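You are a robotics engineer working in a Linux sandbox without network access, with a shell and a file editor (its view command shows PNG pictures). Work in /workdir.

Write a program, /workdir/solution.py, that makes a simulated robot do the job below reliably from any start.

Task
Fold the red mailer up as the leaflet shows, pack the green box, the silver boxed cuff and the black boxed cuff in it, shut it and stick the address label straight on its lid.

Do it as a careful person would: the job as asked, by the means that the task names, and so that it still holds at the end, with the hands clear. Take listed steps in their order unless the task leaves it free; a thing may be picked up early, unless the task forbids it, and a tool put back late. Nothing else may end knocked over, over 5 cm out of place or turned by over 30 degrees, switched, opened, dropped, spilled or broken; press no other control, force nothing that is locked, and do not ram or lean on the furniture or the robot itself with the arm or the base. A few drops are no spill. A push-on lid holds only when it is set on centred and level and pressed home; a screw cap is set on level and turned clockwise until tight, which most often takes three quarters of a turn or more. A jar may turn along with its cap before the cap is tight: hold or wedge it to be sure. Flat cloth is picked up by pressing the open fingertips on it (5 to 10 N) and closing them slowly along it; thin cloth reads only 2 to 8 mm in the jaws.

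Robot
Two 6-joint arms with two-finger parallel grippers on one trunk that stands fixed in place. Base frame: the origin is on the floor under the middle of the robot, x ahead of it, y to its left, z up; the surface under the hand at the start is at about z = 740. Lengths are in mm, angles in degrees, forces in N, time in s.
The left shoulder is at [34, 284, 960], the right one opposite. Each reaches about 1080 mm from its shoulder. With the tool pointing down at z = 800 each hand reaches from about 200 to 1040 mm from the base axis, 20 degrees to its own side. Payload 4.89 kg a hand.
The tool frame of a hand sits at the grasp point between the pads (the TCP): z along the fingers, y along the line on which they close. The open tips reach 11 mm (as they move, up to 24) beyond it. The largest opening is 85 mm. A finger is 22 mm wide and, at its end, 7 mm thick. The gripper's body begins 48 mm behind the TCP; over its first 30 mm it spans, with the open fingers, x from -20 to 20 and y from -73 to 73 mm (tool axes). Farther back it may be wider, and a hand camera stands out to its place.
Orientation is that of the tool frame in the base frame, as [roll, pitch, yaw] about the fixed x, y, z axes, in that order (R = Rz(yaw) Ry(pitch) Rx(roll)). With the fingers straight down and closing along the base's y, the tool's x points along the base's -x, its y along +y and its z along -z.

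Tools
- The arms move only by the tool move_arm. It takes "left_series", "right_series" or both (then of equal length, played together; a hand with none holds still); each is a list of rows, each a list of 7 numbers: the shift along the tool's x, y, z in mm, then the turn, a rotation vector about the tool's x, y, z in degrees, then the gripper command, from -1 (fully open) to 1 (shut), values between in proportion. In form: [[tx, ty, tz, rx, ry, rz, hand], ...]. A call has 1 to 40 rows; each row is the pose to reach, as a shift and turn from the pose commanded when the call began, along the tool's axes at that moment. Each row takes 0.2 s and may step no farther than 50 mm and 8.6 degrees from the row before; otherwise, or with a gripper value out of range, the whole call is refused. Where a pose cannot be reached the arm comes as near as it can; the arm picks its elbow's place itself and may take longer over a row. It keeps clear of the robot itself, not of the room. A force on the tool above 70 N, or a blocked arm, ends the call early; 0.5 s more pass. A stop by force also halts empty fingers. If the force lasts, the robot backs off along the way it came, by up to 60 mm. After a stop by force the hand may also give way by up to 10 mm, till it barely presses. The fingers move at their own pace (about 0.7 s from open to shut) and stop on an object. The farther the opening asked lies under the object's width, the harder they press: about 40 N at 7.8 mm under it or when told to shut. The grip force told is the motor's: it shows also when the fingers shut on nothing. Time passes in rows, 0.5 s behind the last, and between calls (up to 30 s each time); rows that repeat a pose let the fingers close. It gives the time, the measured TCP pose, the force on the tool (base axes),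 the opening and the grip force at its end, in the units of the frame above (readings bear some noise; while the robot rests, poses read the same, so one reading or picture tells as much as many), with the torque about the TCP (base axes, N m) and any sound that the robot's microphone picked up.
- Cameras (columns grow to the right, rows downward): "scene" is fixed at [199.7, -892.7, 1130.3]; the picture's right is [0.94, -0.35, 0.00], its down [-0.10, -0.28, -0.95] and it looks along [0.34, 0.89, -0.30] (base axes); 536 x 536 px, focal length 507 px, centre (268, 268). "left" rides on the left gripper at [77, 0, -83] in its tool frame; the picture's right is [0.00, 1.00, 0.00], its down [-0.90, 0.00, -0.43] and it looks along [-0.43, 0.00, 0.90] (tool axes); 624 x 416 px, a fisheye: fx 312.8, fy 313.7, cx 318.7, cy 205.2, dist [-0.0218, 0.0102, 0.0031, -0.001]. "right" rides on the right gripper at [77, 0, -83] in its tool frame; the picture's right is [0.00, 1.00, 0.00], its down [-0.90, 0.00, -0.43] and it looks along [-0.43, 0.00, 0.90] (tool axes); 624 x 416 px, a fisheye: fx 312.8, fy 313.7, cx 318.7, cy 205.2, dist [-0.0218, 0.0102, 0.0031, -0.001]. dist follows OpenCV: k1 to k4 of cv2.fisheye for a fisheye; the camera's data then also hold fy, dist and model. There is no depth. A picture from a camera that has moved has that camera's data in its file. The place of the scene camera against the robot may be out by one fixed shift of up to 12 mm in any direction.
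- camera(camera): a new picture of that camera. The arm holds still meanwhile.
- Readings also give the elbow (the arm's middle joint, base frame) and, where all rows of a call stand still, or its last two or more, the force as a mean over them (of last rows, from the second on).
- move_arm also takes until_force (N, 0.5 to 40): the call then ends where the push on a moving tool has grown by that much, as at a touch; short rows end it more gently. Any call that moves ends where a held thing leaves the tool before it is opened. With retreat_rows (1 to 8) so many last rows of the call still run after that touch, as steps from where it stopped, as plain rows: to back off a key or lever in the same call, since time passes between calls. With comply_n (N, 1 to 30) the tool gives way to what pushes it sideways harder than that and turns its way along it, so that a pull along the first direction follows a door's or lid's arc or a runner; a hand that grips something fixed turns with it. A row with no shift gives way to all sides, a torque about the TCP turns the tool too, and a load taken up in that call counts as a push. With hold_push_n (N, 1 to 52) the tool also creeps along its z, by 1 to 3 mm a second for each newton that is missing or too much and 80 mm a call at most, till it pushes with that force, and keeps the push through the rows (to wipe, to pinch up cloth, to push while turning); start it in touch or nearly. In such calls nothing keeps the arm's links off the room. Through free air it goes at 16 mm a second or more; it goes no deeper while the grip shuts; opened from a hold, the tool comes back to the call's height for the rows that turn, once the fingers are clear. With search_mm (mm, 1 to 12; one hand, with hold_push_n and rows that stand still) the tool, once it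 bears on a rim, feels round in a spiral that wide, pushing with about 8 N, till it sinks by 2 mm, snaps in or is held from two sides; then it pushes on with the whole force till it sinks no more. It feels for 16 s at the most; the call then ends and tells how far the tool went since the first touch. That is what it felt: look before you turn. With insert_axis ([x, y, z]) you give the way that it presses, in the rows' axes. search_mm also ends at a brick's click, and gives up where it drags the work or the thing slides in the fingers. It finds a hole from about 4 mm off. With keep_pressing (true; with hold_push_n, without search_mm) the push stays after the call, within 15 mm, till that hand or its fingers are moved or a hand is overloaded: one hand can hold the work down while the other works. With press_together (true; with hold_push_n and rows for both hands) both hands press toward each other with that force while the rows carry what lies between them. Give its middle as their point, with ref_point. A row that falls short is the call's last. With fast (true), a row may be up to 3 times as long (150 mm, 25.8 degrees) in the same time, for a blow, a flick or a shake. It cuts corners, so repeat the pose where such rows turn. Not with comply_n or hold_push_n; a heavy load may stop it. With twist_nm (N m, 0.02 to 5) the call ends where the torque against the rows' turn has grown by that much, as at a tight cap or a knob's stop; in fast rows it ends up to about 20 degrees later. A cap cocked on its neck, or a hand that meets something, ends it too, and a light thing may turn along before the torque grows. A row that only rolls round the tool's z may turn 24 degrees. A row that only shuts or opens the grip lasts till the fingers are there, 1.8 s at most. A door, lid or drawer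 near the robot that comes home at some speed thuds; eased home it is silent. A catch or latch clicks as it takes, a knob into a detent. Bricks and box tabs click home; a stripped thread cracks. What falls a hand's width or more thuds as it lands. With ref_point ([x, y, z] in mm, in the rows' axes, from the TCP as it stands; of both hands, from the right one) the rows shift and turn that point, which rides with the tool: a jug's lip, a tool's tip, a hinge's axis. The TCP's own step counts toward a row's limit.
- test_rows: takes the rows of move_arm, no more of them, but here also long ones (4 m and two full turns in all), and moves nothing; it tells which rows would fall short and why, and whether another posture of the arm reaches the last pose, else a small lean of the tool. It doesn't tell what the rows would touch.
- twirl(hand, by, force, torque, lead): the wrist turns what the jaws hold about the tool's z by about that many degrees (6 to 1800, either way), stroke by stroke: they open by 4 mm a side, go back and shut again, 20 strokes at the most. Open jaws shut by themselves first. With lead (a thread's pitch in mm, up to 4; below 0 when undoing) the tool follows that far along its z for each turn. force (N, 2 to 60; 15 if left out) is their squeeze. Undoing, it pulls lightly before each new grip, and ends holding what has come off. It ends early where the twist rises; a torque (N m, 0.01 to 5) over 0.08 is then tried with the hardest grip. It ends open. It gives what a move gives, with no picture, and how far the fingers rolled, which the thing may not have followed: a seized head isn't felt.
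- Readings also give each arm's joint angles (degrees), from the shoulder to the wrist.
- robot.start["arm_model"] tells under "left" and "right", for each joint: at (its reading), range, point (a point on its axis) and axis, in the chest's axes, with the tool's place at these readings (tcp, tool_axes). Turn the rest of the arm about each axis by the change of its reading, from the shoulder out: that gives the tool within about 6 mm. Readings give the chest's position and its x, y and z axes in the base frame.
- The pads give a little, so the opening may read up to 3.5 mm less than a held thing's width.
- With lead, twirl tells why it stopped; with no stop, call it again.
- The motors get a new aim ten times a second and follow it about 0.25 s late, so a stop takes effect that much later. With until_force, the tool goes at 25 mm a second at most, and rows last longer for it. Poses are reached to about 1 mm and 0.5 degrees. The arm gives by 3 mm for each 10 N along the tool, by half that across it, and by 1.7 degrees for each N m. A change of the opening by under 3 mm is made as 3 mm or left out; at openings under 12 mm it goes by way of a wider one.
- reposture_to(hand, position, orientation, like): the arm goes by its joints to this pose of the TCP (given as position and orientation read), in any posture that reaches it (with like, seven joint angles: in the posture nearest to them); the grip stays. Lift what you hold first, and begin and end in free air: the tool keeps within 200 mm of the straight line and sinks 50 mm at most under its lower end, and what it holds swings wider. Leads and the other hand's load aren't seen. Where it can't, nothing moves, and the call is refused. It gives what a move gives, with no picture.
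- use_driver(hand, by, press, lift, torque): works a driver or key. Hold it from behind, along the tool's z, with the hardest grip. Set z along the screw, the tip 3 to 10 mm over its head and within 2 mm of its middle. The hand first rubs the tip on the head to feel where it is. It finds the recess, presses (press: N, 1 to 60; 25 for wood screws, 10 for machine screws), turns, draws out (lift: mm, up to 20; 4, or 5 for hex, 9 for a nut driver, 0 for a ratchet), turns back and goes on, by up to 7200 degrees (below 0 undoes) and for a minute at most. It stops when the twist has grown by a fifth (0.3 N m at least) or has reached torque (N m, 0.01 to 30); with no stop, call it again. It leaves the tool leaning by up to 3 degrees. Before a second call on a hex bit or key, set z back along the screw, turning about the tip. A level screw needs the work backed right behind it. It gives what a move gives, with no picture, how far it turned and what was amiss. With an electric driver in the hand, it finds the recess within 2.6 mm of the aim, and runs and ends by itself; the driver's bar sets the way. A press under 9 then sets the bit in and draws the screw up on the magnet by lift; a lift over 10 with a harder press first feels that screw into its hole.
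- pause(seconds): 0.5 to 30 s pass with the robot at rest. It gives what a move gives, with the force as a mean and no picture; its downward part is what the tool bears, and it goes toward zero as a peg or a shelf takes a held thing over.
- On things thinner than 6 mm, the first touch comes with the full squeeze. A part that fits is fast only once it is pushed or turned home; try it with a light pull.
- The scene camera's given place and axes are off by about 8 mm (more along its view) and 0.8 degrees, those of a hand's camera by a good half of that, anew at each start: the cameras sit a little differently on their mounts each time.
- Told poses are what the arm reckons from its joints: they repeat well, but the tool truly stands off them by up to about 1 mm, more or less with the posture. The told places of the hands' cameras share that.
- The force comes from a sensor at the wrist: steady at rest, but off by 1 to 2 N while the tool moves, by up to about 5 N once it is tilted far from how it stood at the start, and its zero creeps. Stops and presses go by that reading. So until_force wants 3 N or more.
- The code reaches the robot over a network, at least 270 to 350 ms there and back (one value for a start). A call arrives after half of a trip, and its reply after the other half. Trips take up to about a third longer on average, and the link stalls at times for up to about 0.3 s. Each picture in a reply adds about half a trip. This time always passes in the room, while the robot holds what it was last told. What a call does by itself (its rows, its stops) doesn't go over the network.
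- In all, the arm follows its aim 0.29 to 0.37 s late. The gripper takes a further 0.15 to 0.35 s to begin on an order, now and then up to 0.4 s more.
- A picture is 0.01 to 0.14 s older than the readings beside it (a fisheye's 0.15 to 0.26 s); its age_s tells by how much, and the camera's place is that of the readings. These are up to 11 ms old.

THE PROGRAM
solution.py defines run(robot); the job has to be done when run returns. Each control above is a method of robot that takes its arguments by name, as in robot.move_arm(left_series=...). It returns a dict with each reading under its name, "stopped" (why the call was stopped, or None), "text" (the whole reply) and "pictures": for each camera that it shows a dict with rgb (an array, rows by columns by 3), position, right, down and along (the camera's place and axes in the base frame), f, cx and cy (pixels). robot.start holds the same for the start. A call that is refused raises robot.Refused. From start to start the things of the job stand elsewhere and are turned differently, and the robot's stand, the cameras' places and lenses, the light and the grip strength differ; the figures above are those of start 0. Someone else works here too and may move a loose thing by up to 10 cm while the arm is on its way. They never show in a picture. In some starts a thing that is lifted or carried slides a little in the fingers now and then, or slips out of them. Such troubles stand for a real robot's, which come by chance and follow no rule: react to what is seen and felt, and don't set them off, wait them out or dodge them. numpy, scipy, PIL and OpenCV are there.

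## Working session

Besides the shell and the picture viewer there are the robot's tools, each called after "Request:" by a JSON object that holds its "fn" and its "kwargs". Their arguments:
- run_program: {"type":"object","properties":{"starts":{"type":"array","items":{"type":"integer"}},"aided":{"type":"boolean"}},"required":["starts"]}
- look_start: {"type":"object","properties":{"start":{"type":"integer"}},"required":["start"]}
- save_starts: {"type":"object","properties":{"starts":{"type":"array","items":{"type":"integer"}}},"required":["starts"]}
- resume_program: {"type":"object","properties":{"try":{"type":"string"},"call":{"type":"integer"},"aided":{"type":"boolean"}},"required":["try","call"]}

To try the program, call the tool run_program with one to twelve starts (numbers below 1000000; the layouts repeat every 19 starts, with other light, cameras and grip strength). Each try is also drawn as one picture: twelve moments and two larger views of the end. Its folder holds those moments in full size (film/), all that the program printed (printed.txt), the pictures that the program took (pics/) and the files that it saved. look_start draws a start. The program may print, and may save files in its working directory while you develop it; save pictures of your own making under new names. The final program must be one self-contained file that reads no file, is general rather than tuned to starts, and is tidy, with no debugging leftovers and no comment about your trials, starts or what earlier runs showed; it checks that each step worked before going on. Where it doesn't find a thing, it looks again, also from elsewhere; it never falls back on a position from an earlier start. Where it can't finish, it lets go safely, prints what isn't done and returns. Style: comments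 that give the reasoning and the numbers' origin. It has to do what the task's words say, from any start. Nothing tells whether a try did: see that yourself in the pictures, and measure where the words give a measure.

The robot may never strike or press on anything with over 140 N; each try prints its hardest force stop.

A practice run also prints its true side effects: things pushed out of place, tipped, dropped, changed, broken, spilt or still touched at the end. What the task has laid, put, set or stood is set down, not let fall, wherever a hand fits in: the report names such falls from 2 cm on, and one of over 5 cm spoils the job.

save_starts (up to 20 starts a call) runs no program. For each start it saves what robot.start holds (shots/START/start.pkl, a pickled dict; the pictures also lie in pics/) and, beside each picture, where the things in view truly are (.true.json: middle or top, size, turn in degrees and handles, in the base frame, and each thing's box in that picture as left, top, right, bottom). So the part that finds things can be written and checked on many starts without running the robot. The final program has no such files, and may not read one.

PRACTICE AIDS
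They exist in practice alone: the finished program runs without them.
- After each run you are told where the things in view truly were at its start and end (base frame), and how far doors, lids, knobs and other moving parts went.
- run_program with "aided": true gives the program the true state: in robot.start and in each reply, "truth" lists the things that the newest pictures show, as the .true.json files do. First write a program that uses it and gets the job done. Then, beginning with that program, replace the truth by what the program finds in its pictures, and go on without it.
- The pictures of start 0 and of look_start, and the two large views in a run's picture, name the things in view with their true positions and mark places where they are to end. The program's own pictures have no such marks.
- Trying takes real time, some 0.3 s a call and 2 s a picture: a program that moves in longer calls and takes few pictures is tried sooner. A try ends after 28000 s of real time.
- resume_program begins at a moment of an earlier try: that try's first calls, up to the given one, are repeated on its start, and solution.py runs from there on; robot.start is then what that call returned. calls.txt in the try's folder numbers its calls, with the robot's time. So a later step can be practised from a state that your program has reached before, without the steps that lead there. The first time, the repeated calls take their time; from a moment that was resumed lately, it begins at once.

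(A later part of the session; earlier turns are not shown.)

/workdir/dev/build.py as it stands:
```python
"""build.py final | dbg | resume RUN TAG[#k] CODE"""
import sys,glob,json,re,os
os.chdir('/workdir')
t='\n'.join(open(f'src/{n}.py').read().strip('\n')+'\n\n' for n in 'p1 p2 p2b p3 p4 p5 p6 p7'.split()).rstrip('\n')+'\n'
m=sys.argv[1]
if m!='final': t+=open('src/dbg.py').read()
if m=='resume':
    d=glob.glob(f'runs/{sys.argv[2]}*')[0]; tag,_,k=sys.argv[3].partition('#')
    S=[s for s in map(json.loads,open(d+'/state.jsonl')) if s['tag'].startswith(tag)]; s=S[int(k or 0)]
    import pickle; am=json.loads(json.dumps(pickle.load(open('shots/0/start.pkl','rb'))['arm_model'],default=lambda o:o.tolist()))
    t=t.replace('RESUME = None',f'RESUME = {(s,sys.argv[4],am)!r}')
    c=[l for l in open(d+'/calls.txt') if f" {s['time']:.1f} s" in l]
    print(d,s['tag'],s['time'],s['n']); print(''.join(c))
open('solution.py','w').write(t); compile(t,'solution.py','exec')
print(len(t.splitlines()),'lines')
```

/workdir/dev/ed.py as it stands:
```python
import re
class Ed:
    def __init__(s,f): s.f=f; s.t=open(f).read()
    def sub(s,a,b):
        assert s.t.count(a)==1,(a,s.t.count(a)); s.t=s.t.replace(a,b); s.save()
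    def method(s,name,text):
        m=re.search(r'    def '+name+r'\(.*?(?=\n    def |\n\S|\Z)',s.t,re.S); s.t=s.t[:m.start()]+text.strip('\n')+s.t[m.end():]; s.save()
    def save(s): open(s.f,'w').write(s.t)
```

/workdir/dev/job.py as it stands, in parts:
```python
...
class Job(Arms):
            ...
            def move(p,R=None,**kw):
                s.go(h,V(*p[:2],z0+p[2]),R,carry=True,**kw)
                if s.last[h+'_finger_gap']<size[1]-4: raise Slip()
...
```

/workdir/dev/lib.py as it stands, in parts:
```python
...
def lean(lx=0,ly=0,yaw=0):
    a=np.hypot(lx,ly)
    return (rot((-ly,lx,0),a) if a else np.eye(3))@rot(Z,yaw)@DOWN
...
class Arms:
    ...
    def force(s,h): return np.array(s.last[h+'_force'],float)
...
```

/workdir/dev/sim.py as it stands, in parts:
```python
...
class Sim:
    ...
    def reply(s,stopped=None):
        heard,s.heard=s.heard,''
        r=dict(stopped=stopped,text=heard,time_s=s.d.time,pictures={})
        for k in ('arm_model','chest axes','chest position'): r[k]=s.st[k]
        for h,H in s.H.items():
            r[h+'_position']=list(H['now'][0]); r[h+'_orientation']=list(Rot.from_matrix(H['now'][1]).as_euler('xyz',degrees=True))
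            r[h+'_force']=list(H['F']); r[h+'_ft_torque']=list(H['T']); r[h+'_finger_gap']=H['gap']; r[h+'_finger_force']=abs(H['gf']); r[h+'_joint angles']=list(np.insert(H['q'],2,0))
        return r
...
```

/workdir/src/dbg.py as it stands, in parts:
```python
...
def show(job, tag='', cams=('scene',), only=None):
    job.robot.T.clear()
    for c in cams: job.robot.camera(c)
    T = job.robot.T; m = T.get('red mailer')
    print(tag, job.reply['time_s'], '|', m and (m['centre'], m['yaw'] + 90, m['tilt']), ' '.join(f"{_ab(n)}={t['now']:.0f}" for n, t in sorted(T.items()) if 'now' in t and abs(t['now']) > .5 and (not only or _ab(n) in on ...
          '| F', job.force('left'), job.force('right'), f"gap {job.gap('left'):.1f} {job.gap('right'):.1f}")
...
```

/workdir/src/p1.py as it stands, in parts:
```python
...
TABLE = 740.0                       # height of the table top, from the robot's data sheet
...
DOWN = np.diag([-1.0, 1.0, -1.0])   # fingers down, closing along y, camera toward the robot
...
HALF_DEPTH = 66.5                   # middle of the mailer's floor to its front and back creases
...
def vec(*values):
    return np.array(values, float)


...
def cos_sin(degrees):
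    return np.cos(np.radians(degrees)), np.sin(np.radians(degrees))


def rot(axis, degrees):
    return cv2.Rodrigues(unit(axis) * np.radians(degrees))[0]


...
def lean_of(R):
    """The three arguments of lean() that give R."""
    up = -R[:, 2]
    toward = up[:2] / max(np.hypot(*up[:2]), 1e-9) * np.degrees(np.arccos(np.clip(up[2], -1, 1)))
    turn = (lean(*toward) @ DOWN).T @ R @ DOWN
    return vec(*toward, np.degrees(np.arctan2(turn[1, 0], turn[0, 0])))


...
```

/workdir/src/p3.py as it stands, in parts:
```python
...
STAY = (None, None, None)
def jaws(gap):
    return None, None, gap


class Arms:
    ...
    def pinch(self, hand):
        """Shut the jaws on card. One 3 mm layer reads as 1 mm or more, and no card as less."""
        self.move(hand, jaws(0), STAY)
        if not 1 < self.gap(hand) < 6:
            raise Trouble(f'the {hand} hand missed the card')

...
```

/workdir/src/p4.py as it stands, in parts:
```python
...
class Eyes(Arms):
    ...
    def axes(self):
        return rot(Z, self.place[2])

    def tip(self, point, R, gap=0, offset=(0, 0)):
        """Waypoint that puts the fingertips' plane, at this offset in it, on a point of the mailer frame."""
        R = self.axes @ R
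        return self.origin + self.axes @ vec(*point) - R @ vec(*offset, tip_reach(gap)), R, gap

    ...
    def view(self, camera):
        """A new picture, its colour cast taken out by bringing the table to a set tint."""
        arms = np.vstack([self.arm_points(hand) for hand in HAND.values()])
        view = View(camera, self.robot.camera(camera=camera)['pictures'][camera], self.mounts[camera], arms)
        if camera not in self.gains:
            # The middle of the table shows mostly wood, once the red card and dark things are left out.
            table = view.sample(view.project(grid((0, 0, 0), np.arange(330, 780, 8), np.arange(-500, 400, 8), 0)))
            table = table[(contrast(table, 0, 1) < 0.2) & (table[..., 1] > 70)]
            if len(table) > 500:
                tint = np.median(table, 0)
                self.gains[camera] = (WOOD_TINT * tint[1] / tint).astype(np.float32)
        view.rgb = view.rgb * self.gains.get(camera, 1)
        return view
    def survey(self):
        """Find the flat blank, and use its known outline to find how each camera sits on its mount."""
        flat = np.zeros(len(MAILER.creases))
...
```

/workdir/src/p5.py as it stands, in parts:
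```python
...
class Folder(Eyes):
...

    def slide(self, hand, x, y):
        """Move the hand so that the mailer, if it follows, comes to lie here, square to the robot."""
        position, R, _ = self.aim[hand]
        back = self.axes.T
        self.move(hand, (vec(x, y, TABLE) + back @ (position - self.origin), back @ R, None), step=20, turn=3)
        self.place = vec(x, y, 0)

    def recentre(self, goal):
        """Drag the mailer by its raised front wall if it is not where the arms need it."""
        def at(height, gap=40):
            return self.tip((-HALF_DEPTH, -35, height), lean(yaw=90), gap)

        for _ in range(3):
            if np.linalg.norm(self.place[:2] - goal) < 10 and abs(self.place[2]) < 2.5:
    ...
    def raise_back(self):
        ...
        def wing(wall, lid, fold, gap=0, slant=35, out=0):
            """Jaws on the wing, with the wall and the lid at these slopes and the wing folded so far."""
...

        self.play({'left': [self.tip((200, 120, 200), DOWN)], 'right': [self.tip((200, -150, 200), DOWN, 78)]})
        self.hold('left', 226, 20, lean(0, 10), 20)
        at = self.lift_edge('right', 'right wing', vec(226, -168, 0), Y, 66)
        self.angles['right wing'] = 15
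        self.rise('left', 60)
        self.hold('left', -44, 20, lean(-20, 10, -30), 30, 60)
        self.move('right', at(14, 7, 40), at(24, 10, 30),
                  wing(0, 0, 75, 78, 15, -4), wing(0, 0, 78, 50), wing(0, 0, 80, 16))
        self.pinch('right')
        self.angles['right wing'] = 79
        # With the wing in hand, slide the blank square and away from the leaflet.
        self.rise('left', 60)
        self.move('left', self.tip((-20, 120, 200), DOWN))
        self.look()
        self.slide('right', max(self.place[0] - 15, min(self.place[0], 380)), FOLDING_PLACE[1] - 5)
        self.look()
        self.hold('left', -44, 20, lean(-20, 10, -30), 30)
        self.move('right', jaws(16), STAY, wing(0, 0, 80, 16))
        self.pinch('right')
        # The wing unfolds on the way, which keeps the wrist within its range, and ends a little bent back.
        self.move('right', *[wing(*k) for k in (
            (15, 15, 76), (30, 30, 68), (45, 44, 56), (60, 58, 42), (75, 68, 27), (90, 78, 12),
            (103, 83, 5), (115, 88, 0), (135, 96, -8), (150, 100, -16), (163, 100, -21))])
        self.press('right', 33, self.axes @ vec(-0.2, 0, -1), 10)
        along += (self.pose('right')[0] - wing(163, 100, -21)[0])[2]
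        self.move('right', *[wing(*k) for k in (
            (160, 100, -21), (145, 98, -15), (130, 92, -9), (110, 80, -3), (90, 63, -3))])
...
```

```bash
cd /workdir; python - <<'E'
import sys; sys.path.insert(0,'dev')
from ed import Ed
e=Ed('src/p5.py')
e.sub("wing(0, 0, 75, 78, 15, -4), wing(0, 0, 78, 50), wing(0, 0, 80, 16))\n        self.pinch('right')\n        self.angles['right wing'] = 79",
      "wing(0, 0, 75, 78, 15, -4), wing(0, 0, 78, 50, 15), wing(0, 0, 80, 16, 15))\n        self.pinch('right')\n        self.angles['right wing'] = 79")
e.sub("        self.move('right', jaws(16), STAY, wing(0, 0, 80, 16))\n",
      "        # Only here can the arm reach far enough for the slanted grip that the fold needs.\n        self.move('right', jaws(16), STAY, wing(0, 0, 80, 16))\n")
e.method('slide','''
    def slide(self, hand, x, y):
        """Move the hand so that the mailer, if it follows, comes to lie here, square to the robot."""
        position, R, _ = self.aim[hand]
        grip, attitude = self.axes.T @ (position - self.origin), self.axes.T @ R
        try:
            self.move(hand, (vec(x, y, TABLE) + grip, attitude, None), step=20, turn=3)
        finally:
            # If the move is cut short, the mailer has still come as far as the hand.
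            position, R, _ = self.aim[hand]
            yaw = lean_of(R @ attitude.T @ DOWN)[2]
            self.place = vec(*(position - rot(Z, yaw) @ grip)[:2], yaw)
''')
e=Ed('src/p4.py')
e.sub("        return view\n    def survey","        return view\n\n    def survey")
E
ls runs/109_start107/pics | tail -8; tail -3 runs/109_start107/truth.jsonl | cut -c1-400; cat dev/agr.py | head -40
```

```text
127_right.json
127_right.png
130_scene.json
130_scene.png
131_left.json
131_left.png
132_right.json
132_right.png
{"tag": "fold_tray/inspect/look", "cam": "scene", "truth": [{"name": "red mailer", "centre": [466.0, -116.0, 742.0], "size": [226.0, 133.0, 3.0], "yaw": -85.0, "tilt": 0, "foot_top_z": [740.0, 743.0]}, {"name": "green box", "centre": [483.0, 493.0, 751.0], "size": [55.0, 40.0, 22.0], "yaw": -173.0, "tilt": 0, "foot_top_z": [740.0, 762.0]}, {"name": "red mailer inside", "top": [470.0, -116.0, 743.0
{"tag": "fold_tray/inspect/look", "cam": "left", "truth": [{"name": "red mailer", "centre": [466.0, -116.0, 742.0], "size": [226.0, 133.0, 3.0], "yaw": -85.0, "tilt": 0, "foot_top_z": [740.0, 743.0]}, {"name": "green box", "centre": [483.0, 493.0, 751.0], "size": [55.0, 40.0, 22.0], "yaw": -173.0, "tilt": 0, "foot_top_z": [740.0, 762.0]}, {"name": "red mailer inside", "top": [470.0, -116.0, 743.0]
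{"tag": "fold_tray/inspect/look", "cam": "right", "truth": [{"name": "red mailer", "centre": [466.0, -116.0, 742.0], "size": [226.0, 133.0, 3.0], "yaw": -85.0, "tilt": 0, "foot_top_z": [740.0, 743.0]}, {"name": "green box", "centre": [483.0, 493.0, 751.0], "size": [55.0, 40.0, 22.0], "yaw": -173.0, "tilt": 0, "foot_top_z": [740.0, 762.0]}, {"name": "red mailer inside", "top": [470.0, -116.0, 743.0
"""agr.py RUNS: per-camera agreement at the true state for each look"""
from vt import *
import json,glob
for run in sys.argv[1:]:
    d=glob.glob(f'/workdir/runs/{run}')[0]; L=shots(run)
    S=[json.loads(l) for l in open(d+'/state.jsonl')][-1]; M={k:np.array(v) for k,v in S['mounts'].items()}
    for tag,g,x,known,T in groups(L):
        if not tag.endswith('look') or len(g)<3: continue
        V=[mk(t,M) for t in g]
        for v in V: v.rgb=v.rgb*np.array(S['gains'].get(v.name,1),np.float32)
        x=fit(MAILER,x,np.r_[2,2,1,np.full(16,1.)],V,(3,2))
        r=[tuple(a.sum() for a in support(MAILER,x,[v])) for v in V]
        al=sum(a for a,b in r)/(sum(b for a,b in r)+30); hd=sum(a for a,b in r[1:])/(sum(b for a,b in r[1:])+30)
        if al<.72 or hd<.72: print(run,f"{g[0]['time_s']:.0f}",tag[-48:],os.path.basename(g[0]['file'])[:3],f'all {al:.2f} hands {hd:.2f}',' '.join(f'{a:.0f}/{b:.0f}' for a,b in r))
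```

```bash
cd /workdir; cat src/p7.py
```

```text
# ---------------------------------------------------------------------------------------- shutting

class Shutter(Packer):
    def fold_wing(self, side):
        """One hand presses the upright lid down by its flap, and the other sweeps the wing inward."""
        hand = HAND[side]

        def at(fold, radius=50, up=0):
            c, s = cos_sin(fold)
            along, normal = vec(-s, side * c, 0), vec(c, side * s, 0)
            R = lean(np.interp(fold, (-40, 0, 90, 180), (25, 14, 0, -15)), side * 50)
            return self.tip(self.on_lid(0, 65 + up, side * 102) + radius * along + clearance(R, normal) * normal, R)

        if self.angles[f'{hand} wing'] > 82:
            return
        self.recentre(LABELLING_PLACE)
        self.hold_lid(-side)
        self.rise(hand, 240)
        self.move(hand, at(0, 160, 100), at(-45, 110), at(-45, 55))
        self.move(hand, *map(at, np.linspace(-45, 170, 19)[1:]), STAY, step=30)
        self.move(hand, *map(at, (150, 125, 100, 80, 60)), at(35, 100, 40), step=30)
        self.release_lid(-side)
        self.angles[f'{hand} wing'] = 90

    def hold_tray(self, tilt=30):
        """Pin the tray by its right wall's rim, with the right hand leaning away from the lid."""
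        R = lean(-5, -tilt)
        self.move('right', self.tip((-45, -170, 140), R), self.tip((-40, -113, 100), R, 0, (0, -7)))
        self.check_unmoved()
        if not self.move('right', self.tip((-40, -110, 70), R, 0, (0, -7)), until_force=4):
            raise Trouble('the side wall is not felt')
        self.press('right', 20, keep_pressing=True)
        return self.tip((-45, -150, 130), R)

    def fold_tuck(self):
        """Crease the tuck flap so that it rests at about 55 degrees."""
        def at(slope, fold, gap=0, out=0):
            return self.on_tuck('left', slope, fold, gap, out)

        if self.angles['tuck'] > 42:
            return
        away = self.hold_tray()
        self.take_tuck('left')
        self.move('left', at(-10, 0), at(-18, 10), *[at(-20, fold) for fold in np.linspace(20, 112, 10)])
        self.move('left', at(-18, 90), at(-15, 75), at(-12, 58))
        self.move('left', jaws(50), STAY)
        self.move('left', at(-12, 58, 50, 90), self.tip((-20, 230, OVER_LID), DOWN))
        self.move('right', away)
        self.angles.update(lid=-11, tuck=55)

    def raise_lid(self):
        """A lid whose flap has missed the tray stays half shut: push it open again by the flap's edge."""
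        def at(slope, before=0, up=0):
            edge = self.on_lid(slope, LID, 30) + rot(Y, -slope - 50) @ vec(0, 0, 71)
            return self.tip(edge - (11 + before, 0, 22 - up), DOWN)

        slope = self.slope()
        if slope < 10:
            return
        away = self.hold_tray(40)
        self.move('left', at(slope, 25, 110), at(slope, 25))
        self.move('left', *map(at, np.linspace(slope, -48, 12)), step=20)
        self.move('left', at(-25), at(-5), at(0, 25), at(0, 25, 90), self.tip((-20, 230, OVER_LID), DOWN), step=25)
        self.move('right', away)
        self.angles.update(lid=-8, tuck=55)

    def shut_lid(self):
        """Take lid and flap between the open jaws, steer the flap behind the front wall and push down."""
        def on_flap(slope, fold, along, tilt):
            """The front finger's pad on the outside of the flap."""
            point = self.on_lid(slope, LID) + rot(Y, -slope - fold) @ vec(1.5, 0, along)
            return self.tip(point, lean(tilt, 0, -90), 85, (0, -42.5))

        def astride(slope, fold):
            """A finger on either side of the tuck's crease, 40 mm down the wedge that it makes."""
            half = 90 - fold / 2
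            R, (c, s) = rot(Y, half - slope) @ lean(yaw=-90), cos_sin(half)
            return self.tip(self.on_lid(slope, LID) + 40 * R[:, 2], R, 2 * (40 * s + 1.5) / c)

        def on_top(slope, along, tilt=0, gap=85):
            """The rear finger's tip on the lid."""
            return self.tip(self.on_lid(slope, along, 0, -1.5), lean(tilt, 0, -90), gap, (0, gap / 2))

        if self.slope() > 85:
            return
        if self.slope() > 10:
            self.make_sure({'lid': (-30, 10), 'tuck': (0, 75)}, self.raise_lid)
            self.make_sure({'lid': (-30, 10), 'tuck': (42, 75)}, self.fold_tuck)
        slope = self.slope()
        self.move('right', self.tip((-45, -300, 240), DOWN))
        self.rise('left', OVER_LID)
        self.move('left', jaws(85), self.tip((20, 0, 340), lean(yaw=-90), 85))
        self.check_unmoved()
        self.move('left', on_flap(slope, 30, 75, 0), on_flap(slope, 55, 52, 0))
        self.move('left', on_flap(slope + 5, 75, 50, 5), on_flap(0, 90, 48, 15), on_flap(5, 105, 48, 22))
        # Folded to 116 degrees, the flap's edge passes inside the front wall. At a slope of 67 degrees
        # it is 20 mm under the wall's top, and the front finger can just still swing out over the wall.
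        self.move('left', astride(10, 110), astride(15, 115))
        self.move('left', *[astride(angle, 116) for angle in (*range(20, 56, 5), 58, 61, 64, 67)])
        self.move('left', on_top(68, 84, -22, 56), STAY, on_top(70, 88, -16, 72), on_top(74, 95, -8),
                  on_top(80, 100), on_top(88, 100), on_top(93, 100), STAY)
        self.move('left', on_top(88, 100), on_top(80, 100), on_top(70, 100))
        self.angles.update(lid=90, tuck=89, front=90)

    def shut(self):
        self.inspect('lid')
        for side, hand in HAND.items():
            self.make_sure({'lid': (-30, 10), f'{hand} wing': (82, 103)}, self.fold_wing, side)
        self.make_sure({'lid': (-30, 10), 'tuck': (42, 75)}, self.fold_tuck)
        self.make_sure({'lid': (86, 110)}, self.shut_lid)


# --------------------------------------------------------------------------------------- labelling

LID_TOP = 82.0                      # height of the shut lid's upper face
LABEL_SPOT = vec(0, -24, 0)         # where the leaflet shows the label's middle, in the mailer frame


class BentLabel(Model):
    """The label with its far edge on the lid. Its state is the x, y and yaw that it would have lying
    flat, and then the slopes of its rear two thirds and of its front third."""

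    def __init__(self):
        super().__init__(white, [Prism(rectangle(-share * LABEL, 0, -LABEL / 2, LABEL / 2), -0.2, 0, spacing=3.0)
                                 for share in (2 / 3, 1 / 3)], False)

    def places(self, state):
        axes = rot(Z, state[2])
        edge = vec(*state[:2], TABLE + LID_TOP) + axes[:, 0] * LABEL / 2
        rear, front = (axes @ rot(Y, slope) for slope in state[3:])
        return [(rear, edge), (front, edge - rear[:, 0] * LABEL * 2 / 3)]


class Labeller(Shutter):
    """The left hand holds the label by the front right corner, the jaws closing on its faces."""

    @staticmethod
    def at_label(place, x, height, gap=0, tilt=55):
        """The lower fingertip at this point of the label's frame, in line with that corner."""
        axes = rot(Z, place[2])
        R = axes @ lean(-tilt, 0, -90)
        return vec(*place[:2], TABLE) + axes @ vec(x, -39, height) - R @ vec(0, -gap / 2, tip_reach(gap)), R, gap

    def peel(self):
        """Slide a finger under the overhang, fold the front third up, pinch it and lift the label off."""
        self.move('left', (vec(540, 300, TABLE + 280), DOWN, 85))
        place = self.find_label()
        self.move('left', (vec(*place[:2], TABLE + 220), lean(yaw=place[2]), 85))
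        place = self.find_label()

        def at(*point):
            return self.at_label(place, *point)

        def raised(tilt, radius=11, gap=0, up=0):
            """On the front third, which bends up about a line 17 mm short of the middle."""
            c, s = cos_sin(90 - tilt)
            return at(-LABEL / 6 - radius * c, FEEDER[2] + radius * s + up, gap, tilt)

        # A flat hand goes under the overhang best, but near the robot the elbow cannot fold that far.
        for slant in (55, 48, 41, 34):
            if self.reaches('left', at(-60, 220, 24, 0), at(-97, 110, 24, slant), at(-82, 68, 24, slant)):
                break
        else:
            raise Trouble('the label is out of reach')
        self.move('left', at(-60, 220, 24, 0), at(-87, 110, 24, slant))
        self.move('left', at(-72, 68, 24, slant))
        model, views = sheet(FEEDER[2]), [self.view('left')]
        seen = fit(model, place, vec(8, 8, 3), views)
        confirmed, sight = support(model, seen, views, 4)
        if confirmed.sum() < 0.5 * sight.sum() or np.linalg.norm(seen[:2] - place[:2]) > 10:
            raise Trouble('the label is not where it was')
        # The tip goes in 7 mm under the label, until the sloping pad just meets its edge.
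        under = 7 * np.tan(np.radians(slant)) - LABEL / 2
        self.move('left', at(under, 68, 24, slant), step=10)
        self.move('left', at(under + 2, 75, 23, slant), raised(slant, 21, 20), raised(40, 16, 16), raised(30, 11, 16),
                  step=5)
        self.move('left', raised(30), STAY)
        self.move('left', raised(10), step=3, turn=4)
        self.move('left', raised(10, up=35), step=2)
        self.move('left', at(0, 150, 0, 10), step=5)
        self.move('left', at(0, 200, 0, 20), at(-28, 200, 0, slant + 5), step=15)
        # The paper reads as 0.3 to 0.4 mm.
        if self.gap('left') < 0.15:
            raise Trouble('the label is not in the fingers')

    def watch_lid(self, *creases, gap=0):
        """Find the shut mailer, and leave the right hand's camera over the label's spot."""
        def above(height):
            return self.tip((33, -64, height), lean(yaw=90), gap)

        self.move('right', above(215))
        try:
            self.look(*creases)
        except Trouble:
            self.move('right', above(OVER_LID))
            self.look(*creases)
        self.move('right', above(215))

    def label_on_lid(self, rear, front):
        """The label's state as the right hand sees it from over the lid, with about these slopes."""
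        view, model = self.view('right'), BentLabel()
        for _, x, y, yaw in find_patches(sheet(LID_TOP), (LABEL, LABEL), LID_TOP, view):
            if np.hypot(*self.local((x, y))) < 90:
                yaw = self.place[2] + (yaw - self.place[2] + 45) % 90 - 45
                state = fit(model, (x, y, yaw, rear, front), vec(10, 10, 4, 8, 8), [view])
                confirmed, sight = support(model, state, [view], 3)
                if confirmed.sum() > 0.5 * sight.sum():
                    return state
        raise Trouble('the label is not seen on the lid')
    def dab(self, x, y, **options):
        """Press the label down at this point of it. Its glue takes after a second at 10 N."""
        def at(height):
            return self.tip(LABEL_SPOT + (x, y, height), lean(yaw=90))

        self.move('right', at(max(95, self.tip_point('right')[2])), at(LID_TOP + 8))
        self.move('right', at(LID_TOP - 12), until_force=3, step=2)
        self.press('right', 10, rows=8, **options)

    def lay_label(self):
        """Rest the label's far edge on the lid, steer it straight by sight, and tack that edge down.

        Lying flat it would stick too soon, so it is steered with its rear at a slope.
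        """
        def goal():
            return vec(*(self.origin + self.axes @ LABEL_SPOT)[:2], self.place[2])

        def at(x, height, *jaws_and_tilt):
            return self.at_label(place, x, height + lift, *jaws_and_tilt)

        def laid(slope, gap=0):
            """The far edge on the lid and the rear two thirds at this slope; 15 mm of the front in the jaws."""
            (c, s), (cj, sj) = cos_sin(slope), cos_sin(35)
            return at(LABEL / 2 - 66.7 * c - 15 * cj, LID_TOP - 2.5 + 66.7 * s + 15 * sj, gap)

        self.carrying = 'left', 'label'
        self.watch_lid()
        place, lift = goal(), 3
        self.move('left', at(-60, 200), at(-40, 170), step=30, turn=5)
        self.move('left', *map(laid, (50, 40, 30)), step=5)
        for slope in (20, 12, 7, 7, 7, 7, 7):
            self.move('left', laid(slope), step=3, turn=3)
            self.look()
            seen = self.label_on_lid(slope, 30)
            if slope == 7 and (np.abs(seen[:3] - goal()) < (1.5, 1.5, 0.6)).all():
                break
            # The label may have slid in the jaws: move the hand by as much as the label is off.
            turn = goal()[2] - seen[2]
            place = vec(*(goal()[:2] + rot(Z, turn)[:2, :2] @ (place - seen[:3])[:2]), place[2] + turn)
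            lift += 66.7 * np.radians(slope - seen[3])
            self.move('left', laid(slope), step=3, turn=3)
        self.carrying = None
        self.dab(33, 0, keep_pressing=True)
        self.move('left', laid(3))
        self.move('left', laid(3, 16), STAY)
        self.move('left', at(-62, LID_TOP + 9, 16), at(-100, LID_TOP + 42, 16), step=5)
        self.move('right', (self.pose('right')[0] + 20 * Z, None, None))
        self.move('right', self.tip((33, -175, 150), lean(yaw=90)))
        self.move('left', at(-100, LID_TOP + 100, 16, 50), self.tip((-40, 270, 270), DOWN, 16))

    def press_label(self):
        for x, y in ((0, 0), (33, 33), (33, -33), (0, -33), (0, 33), (-33, 33), (-33, 0), (-33, -33)):
            self.move('right', (self.pose('right')[0] + 14 * Z, None, None))
            self.dab(x, y)
        self.rise('right', 215)
        self.watch_lid('lid', gap=85)
        askew = self.label_on_lid(0, 0)[2] - self.place[2]
        if abs(askew) > 4 or self.angles['lid'] < 86:
            raise Trouble(f'the label is {askew:.0f} degrees askew and the lid at {self.angles["lid"]:.0f} degrees')
    def label(self):
        self.move('right', self.tip((-20, -230, 230), DOWN))
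        for tries_left in (2, 1, 0):
            try:
                self.peel()
                break
            except Trouble as trouble:
                print(f'peel: {trouble}')
                if not tries_left:
                    raise
                self.withdraw()
        self.lay_label()
        self.press_label()


def run(robot):
    job = Labeller(robot)
    steps = [('find the mailer', job.survey), ('put the cuffs aside', job.clear_table),
             ('fold the mailer', job.fold_tray), ('pack it', job.pack), ('shut it', job.shut),
             ('stick the label on', job.label)]
    for number, (_, step) in enumerate(steps):
        try:
            step()
        except (Trouble, robot.Refused) as trouble:
            print(f'Stopped: {trouble}. Not done: {", ".join(name for name, _ in steps[number:])}.')
            with suppress(Trouble, robot.Refused):
                job.withdraw()
            return
    print('The mailer is folded, packed, shut and labelled.')
```

```bash
cd /workdir; python - <<'E'
import sys,re; sys.path.insert(0,'dev')
t=open('dev/ed.py').read().replace("text.strip('\\n')+s.t[m.end():]; s.save()","text.strip('\\n')+'\\n'+s.t[m.end():]; s.save()")
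open('dev/ed.py','w').write(t)
for n in 'p2 p2b p3 p4 p5 p6 p7'.split():
    L=open(f'src/{n}.py').read().split('\n'); o=[]
    for i,l in enumerate(L):
        if re.match(r'    (def |@)',l) and o and o[-1].strip() and not o[-1].startswith(('class ','    @','def ')) and not (o[-1].strip().endswith('"""') and any(x.startswith('def ') for x in o[-3:])):
            print(n,i,l); o.append('')
        o.append(l)
    open(f'src/{n}.py','w').write('\n'.join(o))
E
cat > /tmp/c.py <<'E'
job.place=vec(499.7,-169.7,-0.2)
job.aim['left']=(*job.aim['left'][:2],0)
def push(wall, radius=62):
    c, s = cos_sin(wall)
    R = lean(-np.interp(wall, (120, 170), (42, 25)), np.interp(wall, (90, 150), (0, 15)), -90)
    return job.tip((-HALF_DEPTH - radius * c - 1.5 * s, 60, 1.5 + radius * s - 1.5 * c), R, 0, (0, 7))
def rep(w):
    r=job.reply; print(w,'L',job.force('left'),'R',job.force('right'),vec(*r['right_position']),r['stopped'] and r['stopped'][:40])
job.aim['left']=push(70)
try:
    for w in np.arange(71.5,161,1.5).reshape(3,-1):
        job.move('left',*map(push,w)); rep(w[-1])
except Trouble as e: print(job.reply['text'][:400])
rep(0); show(job,'',('scene','right'),('fw','rfe','lfe'))
E
python dev/build.py resume 109_start108 raise_front "$(cat /tmp/c.py)" | tail -2
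```

```text
p5 120     def recentre(self, goal):
p7 209     def dab(self, x, y, **options):
p7 268     def label(self):

1867 lines
```

Request:
{"fn": "resume_program", "kwargs": {"try": "109_start108", "call": 165, "aided": true}}

```text
start 108: the program ran to its end; ended at 277 s after 4 calls; force stops 1, the hardest at 70 N; side effects: po mailer is still touched; po mailer front is still touched; picture: runs/116_start108/film.png
truly, at the start (base frame, mm): red mailer middle [466.0, 92.0, 741.0], turned -99.0 degrees; green box middle [406.0, 416.0, 751.0], turned -115.0 degrees; red mailer inside top [469.0, 92.0, 743.0], turned -99.0 degrees; boxed cuff middle [611.0, -147.0, 774.0], turned -9.0 degrees; boxed cuff middle [808.0, -237.0, 774.0], turned -97.0 degrees; address label middle [641.0, 377.0, 815.0], turned -109.0 degrees; label feeder middle [672.0, 366.0, 777.0], turned -109.0 degrees; red mailer right lid wing middle [652.0, -72.0, 741.0], turned to 0.0 degrees (shut 90.0, open 0.0); red mailer right back ear middle [546.0, -63.0, 741.0], turned to 0.0 degrees (shut 90.0, open 0.0); red mailer right inner wall middle [427.0, -143.0, 741.0], turned to 0.0 degrees (shut 90.0, open 0.0); red mailer right wall top middle [434.0, -101.0, 741.0], turned to 0.0 degrees (shut 90.0, open 0.0); red mailer left inner wall middle [504.0, 327.0, 741.0], turned to 0.0 degrees (shut 90.0, open 0.0); red mailer left back ear middle [591.0, 214.0, 741.0], turned to 0.0 degrees (shut 90.0, open 0.0); red mailer right outer wall middle [441.0, -59.0, 741.0], turned to -0.0 degrees (shut 90.0, open 0.0); red mailer left lid wing middle [695.0, 188.0, 741.0], turned to 0.0 degrees (shut 90.0, open 0.0); red mailer left wall top middle [497.0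, 285.0, 741.0], turned to 0.0 degrees (shut 90.0, open 0.0)
truly, at the end (base frame, mm): red mailer middle [509.0, -170.0, 741.0], turned -92.0 degrees; green box middle [406.0, 416.0, 751.0], turned -115.0 degrees; red mailer inside top [513.0, -170.0, 743.0], turned -92.0 degrees; boxed cuff middle [540.0, -630.0, 774.0], turned 0.0 degrees; boxed cuff middle [690.0, -630.0, 774.0], turned 179.0 degrees; address label middle [641.0, 377.0, 815.0], turned -109.0 degrees; red mailer back wall middle [581.0, -172.0, 781.0], turned to 81.7 degrees (shut 90.0, open 0.0); red mailer front wall middle [455.0, -168.0, 779.0], turned to 108.6 degrees (shut 90.0, open 0.0); red mailer left front ear middle [461.0, -27.0, 778.0], turned to 0.2 degrees (shut 90.0, open 0.0); red mailer right back ear middle [593.0, -308.0, 777.0], turned to -34.8 degrees (shut 90.0, open 0.0); red mailer right outer wall middle [503.0, -323.0, 742.0], turned to 0.0 degrees (shut 90.0, open 0.0); red mailer right front ear middle [449.0, -308.0, 778.0], turned to 0.0 degrees (shut 90.0, open 0.0); red mailer left outer wall middle [515.0, -17.0, 741.0], turned to -0.0 degrees (shut 90.0, open 0.0); red mailer lid middle [628.0, -174.0, 870.0], turned to -30.6 degrees (shut 90.0, open 0.0); red mailer right wall top middle [502.0, -365.0, 741.0], turned to -0.0 degrees (shut 90.0, open 0.0); red mailer right lid wing middle [623.0, -306.0, 870.0], turned to -1.0 degrees (shut 90.0, open 0.0)
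truly, parts that move: red mailer right lid wing turns from 90 (shut) to 0 (open) degrees: 0 at the start, -1 to 0 on the way, -1 at the end; red mailer right back ear turns from 90 (shut) to 0 (open) degrees: 0 at the start, -34.9 to 0 on the way, -34.8 at the end; red mailer right inner wall turns from 90 (shut) to 0 (open) degrees: 0 at the start, 0 to 0 on the way, 0 at the end; red mailer right wall top turns from 90 (shut) to 0 (open) degrees: 0 at the start, 0 to 0 on the way, -0 at the end; red mailer left inner wall turns from 90 (shut) to 0 (open) degrees: 0 at the start, 0 to 0 on the way, 0 at the end; red mailer left back ear turns from 90 (shut) to 0 (open) degrees: 0 at the start, 0 to 0 on the way, 0 at the end; red mailer right outer wall turns from 90 (shut) to 0 (open) degrees: -0 at the start, -0 to -0 on the way, 0 at the end; red mailer left lid wing turns from 90 (shut) to 0 (open) degrees: 0 at the start, 0 to 0 on the way, 0 at the end
100.0 L [-5.3  0.  -0.2] R [-6.7 -1.2 34.6] [ 532.6 -217.7  767.3] None
time_s: 275.7
left_position: [443.4, -105.9, 811.9]
left_orientation: [138.1, 7.6, 86.9]
left_force: [-3.5, 1.3, 1.3]
left_ft_torque: [-0.08, -0.21, -0.03]
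left_finger_gap: 0.0
left_finger_force: 25.4
left_joint angles: [51.4, 39.9, 0.0, 114.3, 189.4, 115.7, -47.0]
left_elbow: [225.1, 203.1, 1286.1]
right_position: [533.4, -217.9, 768.0]
right_orientation: [174.0, 7.7, 179.3]
right_force: [-0.5, -
0 L [-3.5  1.3  1.3] R [-0.5 -0.8  4.5] [ 533.4 -217.9  768. ] stopped in row 17 (right hand): the forc
 275.7 | ([509.0, -170.0, 741.0], -2.0, 0) fw=109 | F [-3.5  1.3  1.3] [-0.5 -0.8  4.5] gap 0.0 0.0
end 275.7 calls 4
```

```bash
cd /workdir; cat > /tmp/c.py <<'E'
job.place=vec(499.7,-169.7,-0.2)
job.aim['left']=(*job.aim['left'][:2],0)
def push(wall, radius=62):
    c, s = cos_sin(wall)
    R = lean(-np.interp(wall, (120, 170), (42, 25)), np.interp(wall, (90, 150), (0, 15)), -90)
    return job.tip((-HALF_DEPTH - radius * c - 1.5 * s, 60, 1.5 + radius * s - 1.5 * c), R, 0, (0, 7))
def rep(w):
    r=job.reply; print(w,'L',job.force('left'),vec(*r['left_position']),vec(*r['left_joint angles']).round(),'R',job.force('right'),r['right_ft_torque'],vec(*r['right_position']),r['stopped'] and r['stopped'][:40])
job.aim['left']=push(70)
try:
    job.move('left',*map(push,np.arange(71.5,109,1.5))); rep(109)
    for w in np.arange(110.5,140,1.5).reshape(5,-1):
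        job.move('left',*map(push,w)); rep(w[-1])
except Trouble as e: print(job.reply['text'][300:1200])
rep(0); show(job,'',('scene','right'),('fw','rfe','lfe'))
E
python dev/build.py resume 109_start108 raise_front "$(cat /tmp/c.py)" | tail -1
```

```text
1867 lines
```

Request:
{"fn": "resume_program", "kwargs": {"try": "109_start108", "call": 165, "aided": true}}

```text
start 108: the program ran to its end; ended at 282 s after 8 calls; force stops 0; side effects: po mailer is still touched; po mailer front is still touched; picture: runs/117_start108/film.png
truly, at the start (base frame, mm): red mailer middle [466.0, 92.0, 741.0], turned -99.0 degrees; green box middle [406.0, 416.0, 751.0], turned -115.0 degrees; red mailer inside top [469.0, 92.0, 743.0], turned -99.0 degrees; boxed cuff middle [611.0, -147.0, 774.0], turned -9.0 degrees; boxed cuff middle [808.0, -237.0, 774.0], turned -97.0 degrees; address label middle [641.0, 377.0, 815.0], turned -109.0 degrees; label feeder middle [672.0, 366.0, 777.0], turned -109.0 degrees; red mailer right lid wing middle [652.0, -72.0, 741.0], turned to 0.0 degrees (shut 90.0, open 0.0); red mailer right back ear middle [546.0, -63.0, 741.0], turned to 0.0 degrees (shut 90.0, open 0.0); red mailer right inner wall middle [427.0, -143.0, 741.0], turned to 0.0 degrees (shut 90.0, open 0.0); red mailer right wall top middle [434.0, -101.0, 741.0], turned to 0.0 degrees (shut 90.0, open 0.0); red mailer left inner wall middle [504.0, 327.0, 741.0], turned to 0.0 degrees (shut 90.0, open 0.0); red mailer left back ear middle [591.0, 214.0, 741.0], turned to 0.0 degrees (shut 90.0, open 0.0); red mailer right outer wall middle [441.0, -59.0, 741.0], turned to -0.0 degrees (shut 90.0, open 0.0); red mailer left lid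 wing middle [695.0, 188.0, 741.0], turned to 0.0 degrees (shut 90.0, open 0.0); red mailer left wall top middle [497.0, 285.0, 741.0], turned to 0.0 degrees (shut 90.0, open 0.0)
truly, at the end (base frame, mm): red mailer middle [501.0, -170.0, 741.0], turned -90.0 degrees; green box middle [406.0, 416.0, 751.0], turned -115.0 degrees; red mailer inside top [505.0, -170.0, 743.0], turned -90.0 degrees; boxed cuff middle [540.0, -630.0, 774.0], turned 0.0 degrees; boxed cuff middle [690.0, -630.0, 774.0], turned 179.0 degrees; address label middle [641.0, 377.0, 815.0], turned -109.0 degrees; red mailer back wall middle [573.0, -170.0, 781.0], turned to 81.8 degrees (shut 90.0, open 0.0); red mailer front wall middle [464.0, -170.0, 768.0], turned to 137.9 degrees (shut 90.0, open 0.0); red mailer left front ear middle [460.0, -30.0, 770.0], turned to -8.4 degrees (shut 90.0, open 0.0); red mailer right back ear middle [590.0, -304.0, 777.0], turned to -34.9 degrees (shut 90.0, open 0.0); red mailer right outer wall middle [501.0, -323.0, 741.0], turned to 0.0 degrees (shut 90.0, open 0.0); red mailer left outer wall middle [502.0, -17.0, 741.0], turned to -0.0 degrees (shut 90.0, open 0.0); red mailer right front ear middle [461.0, -310.0, 769.0], turned to -5.7 degrees (shut 90.0, open 0.0); red mailer lid middle [620.0, -170.0, 870.0], turned to -30.6 degrees (shut 90.0, open 0.0); red mailer left wall top middle [502.0, 26.0, 742.0], turned to 0.3 degrees (shut 90.0, open 0.0); red mailer left back ear middle [591.0, -35.0, 777.0], turned to -35.4 degrees (shut 90.0, open 0.0)
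truly, parts that move: red mailer right lid wing turns from 90 (shut) to 0 (open) degrees: 0 at the start, -1 to 0 on the way, -1 at the end; red mailer right back ear turns from 90 (shut) to 0 (open) degrees: 0 at the start, -34.9 to 0 on the way, -34.9 at the end; red mailer right inner wall turns from 90 (shut) to 0 (open) degrees: 0 at the start, 0 to 0 on the way, 0 at the end; red mailer right wall top turns from 90 (shut) to 0 (open) degrees: 0 at the start, 0 to 0 on the way, -0 at the end; red mailer left inner wall turns from 90 (shut) to 0 (open) degrees: 0 at the start, 0 to 0 on the way, 0 at the end; red mailer left back ear turns from 90 (shut) to 0 (open) degrees: 0 at the start, -35.4 to 0 on the way, -35.4 at the end; red mailer right outer wall turns from 90 (shut) to 0 (open) degrees: -0 at the start, -0 to 0.1 on the way, 0 at the end; red mailer left lid wing turns from 90 (shut) to 0 (open) degrees: 0 at the start, 0 to 0 on the way, 0 at the end
109 L [-4.9 -0.1  1.5] [ 429.4 -107.3  817.6] [ 54.  39.   0. 114. 184. 119. -45.] R [-6.6 -2.  34.5] [0.05, 0.39, 0.02] [ 532.6 -217.7  767.3] None
115.0 L [-5.   0.8  2.1] [ 436.1 -107.2  815.2] [ 53.  40.   0. 114. 187. 118. -46.] R [-6.1 -1.4 33.1] [0.03, 0.3, 0.0] [ 532.6 -217.7  767.3] None
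121.0 L [-4.8  0.7  2.6] [ 442.9 -106.7  812.2] [ 52.  40.   0. 114. 189. 116. -46.] R [-5.9 -2.1 34. ] [0.11, 0.34, 0.04] [ 532.7 -217.7  767.3] None
127.0 L [-3.5  0.5  2.4] [ 448.9 -105.6  808.5] [ 50.  40.   0. 114. 189. 113. -47.] R [-5.9 -1.4 34. ] [0.07, 0.35, 0.02] [ 532.7 -217.7  767.3] None
133.0 L [-2.7 -0.1  2.5] [ 454.2 -105.2  804.7] [ 48.  40.   0. 114. 189. 110. -48.] R [-5.6 -1.6 33.3] [0.07, 0.36, 0.02] [ 532.7 -217.7  767.3] None
139.0 L [-3.9  0.6  6.9] [ 459.3 -105.3  800.2] [ 47.  40.   0. 114. 188. 107. -48.] R [-6.3 -1.6 33.7] [0.06, 0.28, 0.03] [ 532.7 -217.7  767.3] None
0 L [-3.9  0.6  6.9] [ 459.3 -105.3  800.2] [ 47.  40.   0. 114. 188. 107. -48.] R [-6.3 -1.6 33.7] [0.06, 0.28, 0.03] [ 532.7 -217.7  767.3] None
 281.4 | ([501.0, -170.0, 741.0], 0.0, 0) fw=138 lfe=-8 rfe=-6 | F [-3.9  0.6  6.9] [-6.3 -1.6 33.7] gap 0.0 0.0
end 281.4 calls 8
```

```bash
cd /workdir; cat > /tmp/c.py <<'E'
job.place=vec(499.7,-169.7,-0.2)
job.aim['left']=(*job.aim['left'][:2],0)
def push(wall, radius=62):
    c, s = cos_sin(wall)
    R = lean(-np.interp(wall, (100, 170), (42, 25)), np.interp(wall, (90, 150), (0, 15)), -90)
    return job.tip((-HALF_DEPTH - radius * c - 1.5 * s, 60, 1.5 + radius * s - 1.5 * c), R, 0, (0, 7))
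def rep(w):
    r=job.reply; print(w,'L',job.force('left'),vec(*r['left_position']),'R',job.force('right'),vec(*r['right_position']),r['stopped'] and r['stopped'][:40])
job.aim['left']=push(70)
try:
    job.move('left',*map(push,np.arange(71.5,161,1.5)))
except Trouble as e: print(job.reply['text'][520:1400])
rep(0); show(job,'',('scene','right'),('fw','rfe','lfe'))
E
python dev/build.py resume 109_start108 raise_front "$(cat /tmp/c.py)" | tail -1
```

```text
1867 lines
```

Request:
{"fn": "resume_program", "kwargs": {"try": "109_start108", "call": 165, "aided": true}}

```text
start 108: the program ran to its end; ended at 282 s after 4 calls; force stops 0; side effects: po mailer is still touched; po mailer front is still touched; picture: runs/118_start108/film.png
truly, at the start (base frame, mm): red mailer middle [466.0, 92.0, 741.0], turned -99.0 degrees; green box middle [406.0, 416.0, 751.0], turned -115.0 degrees; red mailer inside top [469.0, 92.0, 743.0], turned -99.0 degrees; boxed cuff middle [611.0, -147.0, 774.0], turned -9.0 degrees; boxed cuff middle [808.0, -237.0, 774.0], turned -97.0 degrees; address label middle [641.0, 377.0, 815.0], turned -109.0 degrees; label feeder middle [672.0, 366.0, 777.0], turned -109.0 degrees; red mailer right lid wing middle [652.0, -72.0, 741.0], turned to 0.0 degrees (shut 90.0, open 0.0); red mailer right back ear middle [546.0, -63.0, 741.0], turned to 0.0 degrees (shut 90.0, open 0.0); red mailer right inner wall middle [427.0, -143.0, 741.0], turned to 0.0 degrees (shut 90.0, open 0.0); red mailer right wall top middle [434.0, -101.0, 741.0], turned to 0.0 degrees (shut 90.0, open 0.0); red mailer left inner wall middle [504.0, 327.0, 741.0], turned to 0.0 degrees (shut 90.0, open 0.0); red mailer left back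 ear middle [591.0, 214.0, 741.0], turned to 0.0 degrees (shut 90.0, open 0.0); red mailer right outer wall middle [441.0, -59.0, 741.0], turned to -0.0 degrees (shut 90.0, open 0.0); red mailer left lid wing middle [695.0, 188.0, 741.0], turned to 0.0 degrees (shut 90.0, open 0.0); red mailer left wall top middle [497.0, 285.0, 741.0], turned to 0.0 degrees (shut 90.0, open 0.0)
truly, at the end (base frame, mm): red mailer middle [502.0, -170.0, 741.0], turned -90.0 degrees; green box middle [406.0, 416.0, 751.0], turned -115.0 degrees; red mailer inside top [506.0, -170.0, 743.0], turned -90.0 degrees; boxed cuff middle [540.0, -630.0, 774.0], turned 0.0 degrees; boxed cuff middle [690.0, -630.0, 774.0], turned 179.0 degrees; address label middle [641.0, 377.0, 815.0], turned -109.0 degrees; red mailer left front ear middle [460.0, -45.0, 781.0], turned to -62.2 degrees (shut 90.0, open 0.0); red mailer back wall middle [574.0, -170.0, 781.0], turned to 81.8 degrees (shut 90.0, open 0.0); red mailer front wall middle [471.0, -169.0, 757.0], turned to 156.5 degrees (shut 90.0, open 0.0); red mailer left outer wall middle [502.0, -17.0, 741.0], turned to -0.0 degrees (shut 90.0, open 0.0); red mailer right back ear middle [590.0, -305.0, 777.0], turned to -34.9 degrees (shut 90.0, open 0.0); red mailer right front ear middle [459.0, -294.0, 781.0], turned to -61.8 degrees (shut 90.0, open 0.0); red mailer right outer wall middle [501.0, -323.0, 741.0], turned to 0.0 degrees (shut 90.0, open 0.0); red mailer left back ear middle [591.0, -35.0, 777.0], turned to -35.1 degrees (shut 90.0, open 0.0); red mailer left wall top middle [502.0, 26.0, 742.0], turned to 0.4 degrees (shut 90.0, open 0.0); red mailer lid middle [620.0, -170.0, 870.0], turned to -30.6 degrees (shut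 90.0, open 0.0)
truly, parts that move: red mailer right lid wing turns from 90 (shut) to 0 (open) degrees: 0 at the start, -1 to 0 on the way, -1 at the end; red mailer right back ear turns from 90 (shut) to 0 (open) degrees: 0 at the start, -34.9 to 0 on the way, -34.9 at the end; red mailer right inner wall turns from 90 (shut) to 0 (open) degrees: 0 at the start, 0 to 0 on the way, 0 at the end; red mailer right wall top turns from 90 (shut) to 0 (open) degrees: 0 at the start, 0 to 0 on the way, -0 at the end; red mailer left inner wall turns from 90 (shut) to 0 (open) degrees: 0 at the start, 0 to 0 on the way, 0 at the end; red mailer left back ear turns from 90 (shut) to 0 (open) degrees: 0 at the start, -35.1 to 0 on the way, -35.1 at the end; red mailer right outer wall turns from 90 (shut) to 0 (open) degrees: -0 at the start, -0 to 0.1 on the way, 0 at the end; red mailer left lid wing turns from 90 (shut) to 0 (open) degrees: 0 at the start, 0 to 0 on the way, 0 at the end
0 L [-5.4  2.9 11.9] [ 473.4 -103.3  788.9] R [-5.7 -1.8 33.5] [ 532.8 -217.7  767.3] None
 280.6 | ([502.0, -170.0, 741.0], 0.0, 0) fw=156 lfe=-62 rfe=-61 | F [-5.4  2.9 11.9] [-5.7 -1.8 33.5] gap 0.0 0.0
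end 280.6 calls 4
```

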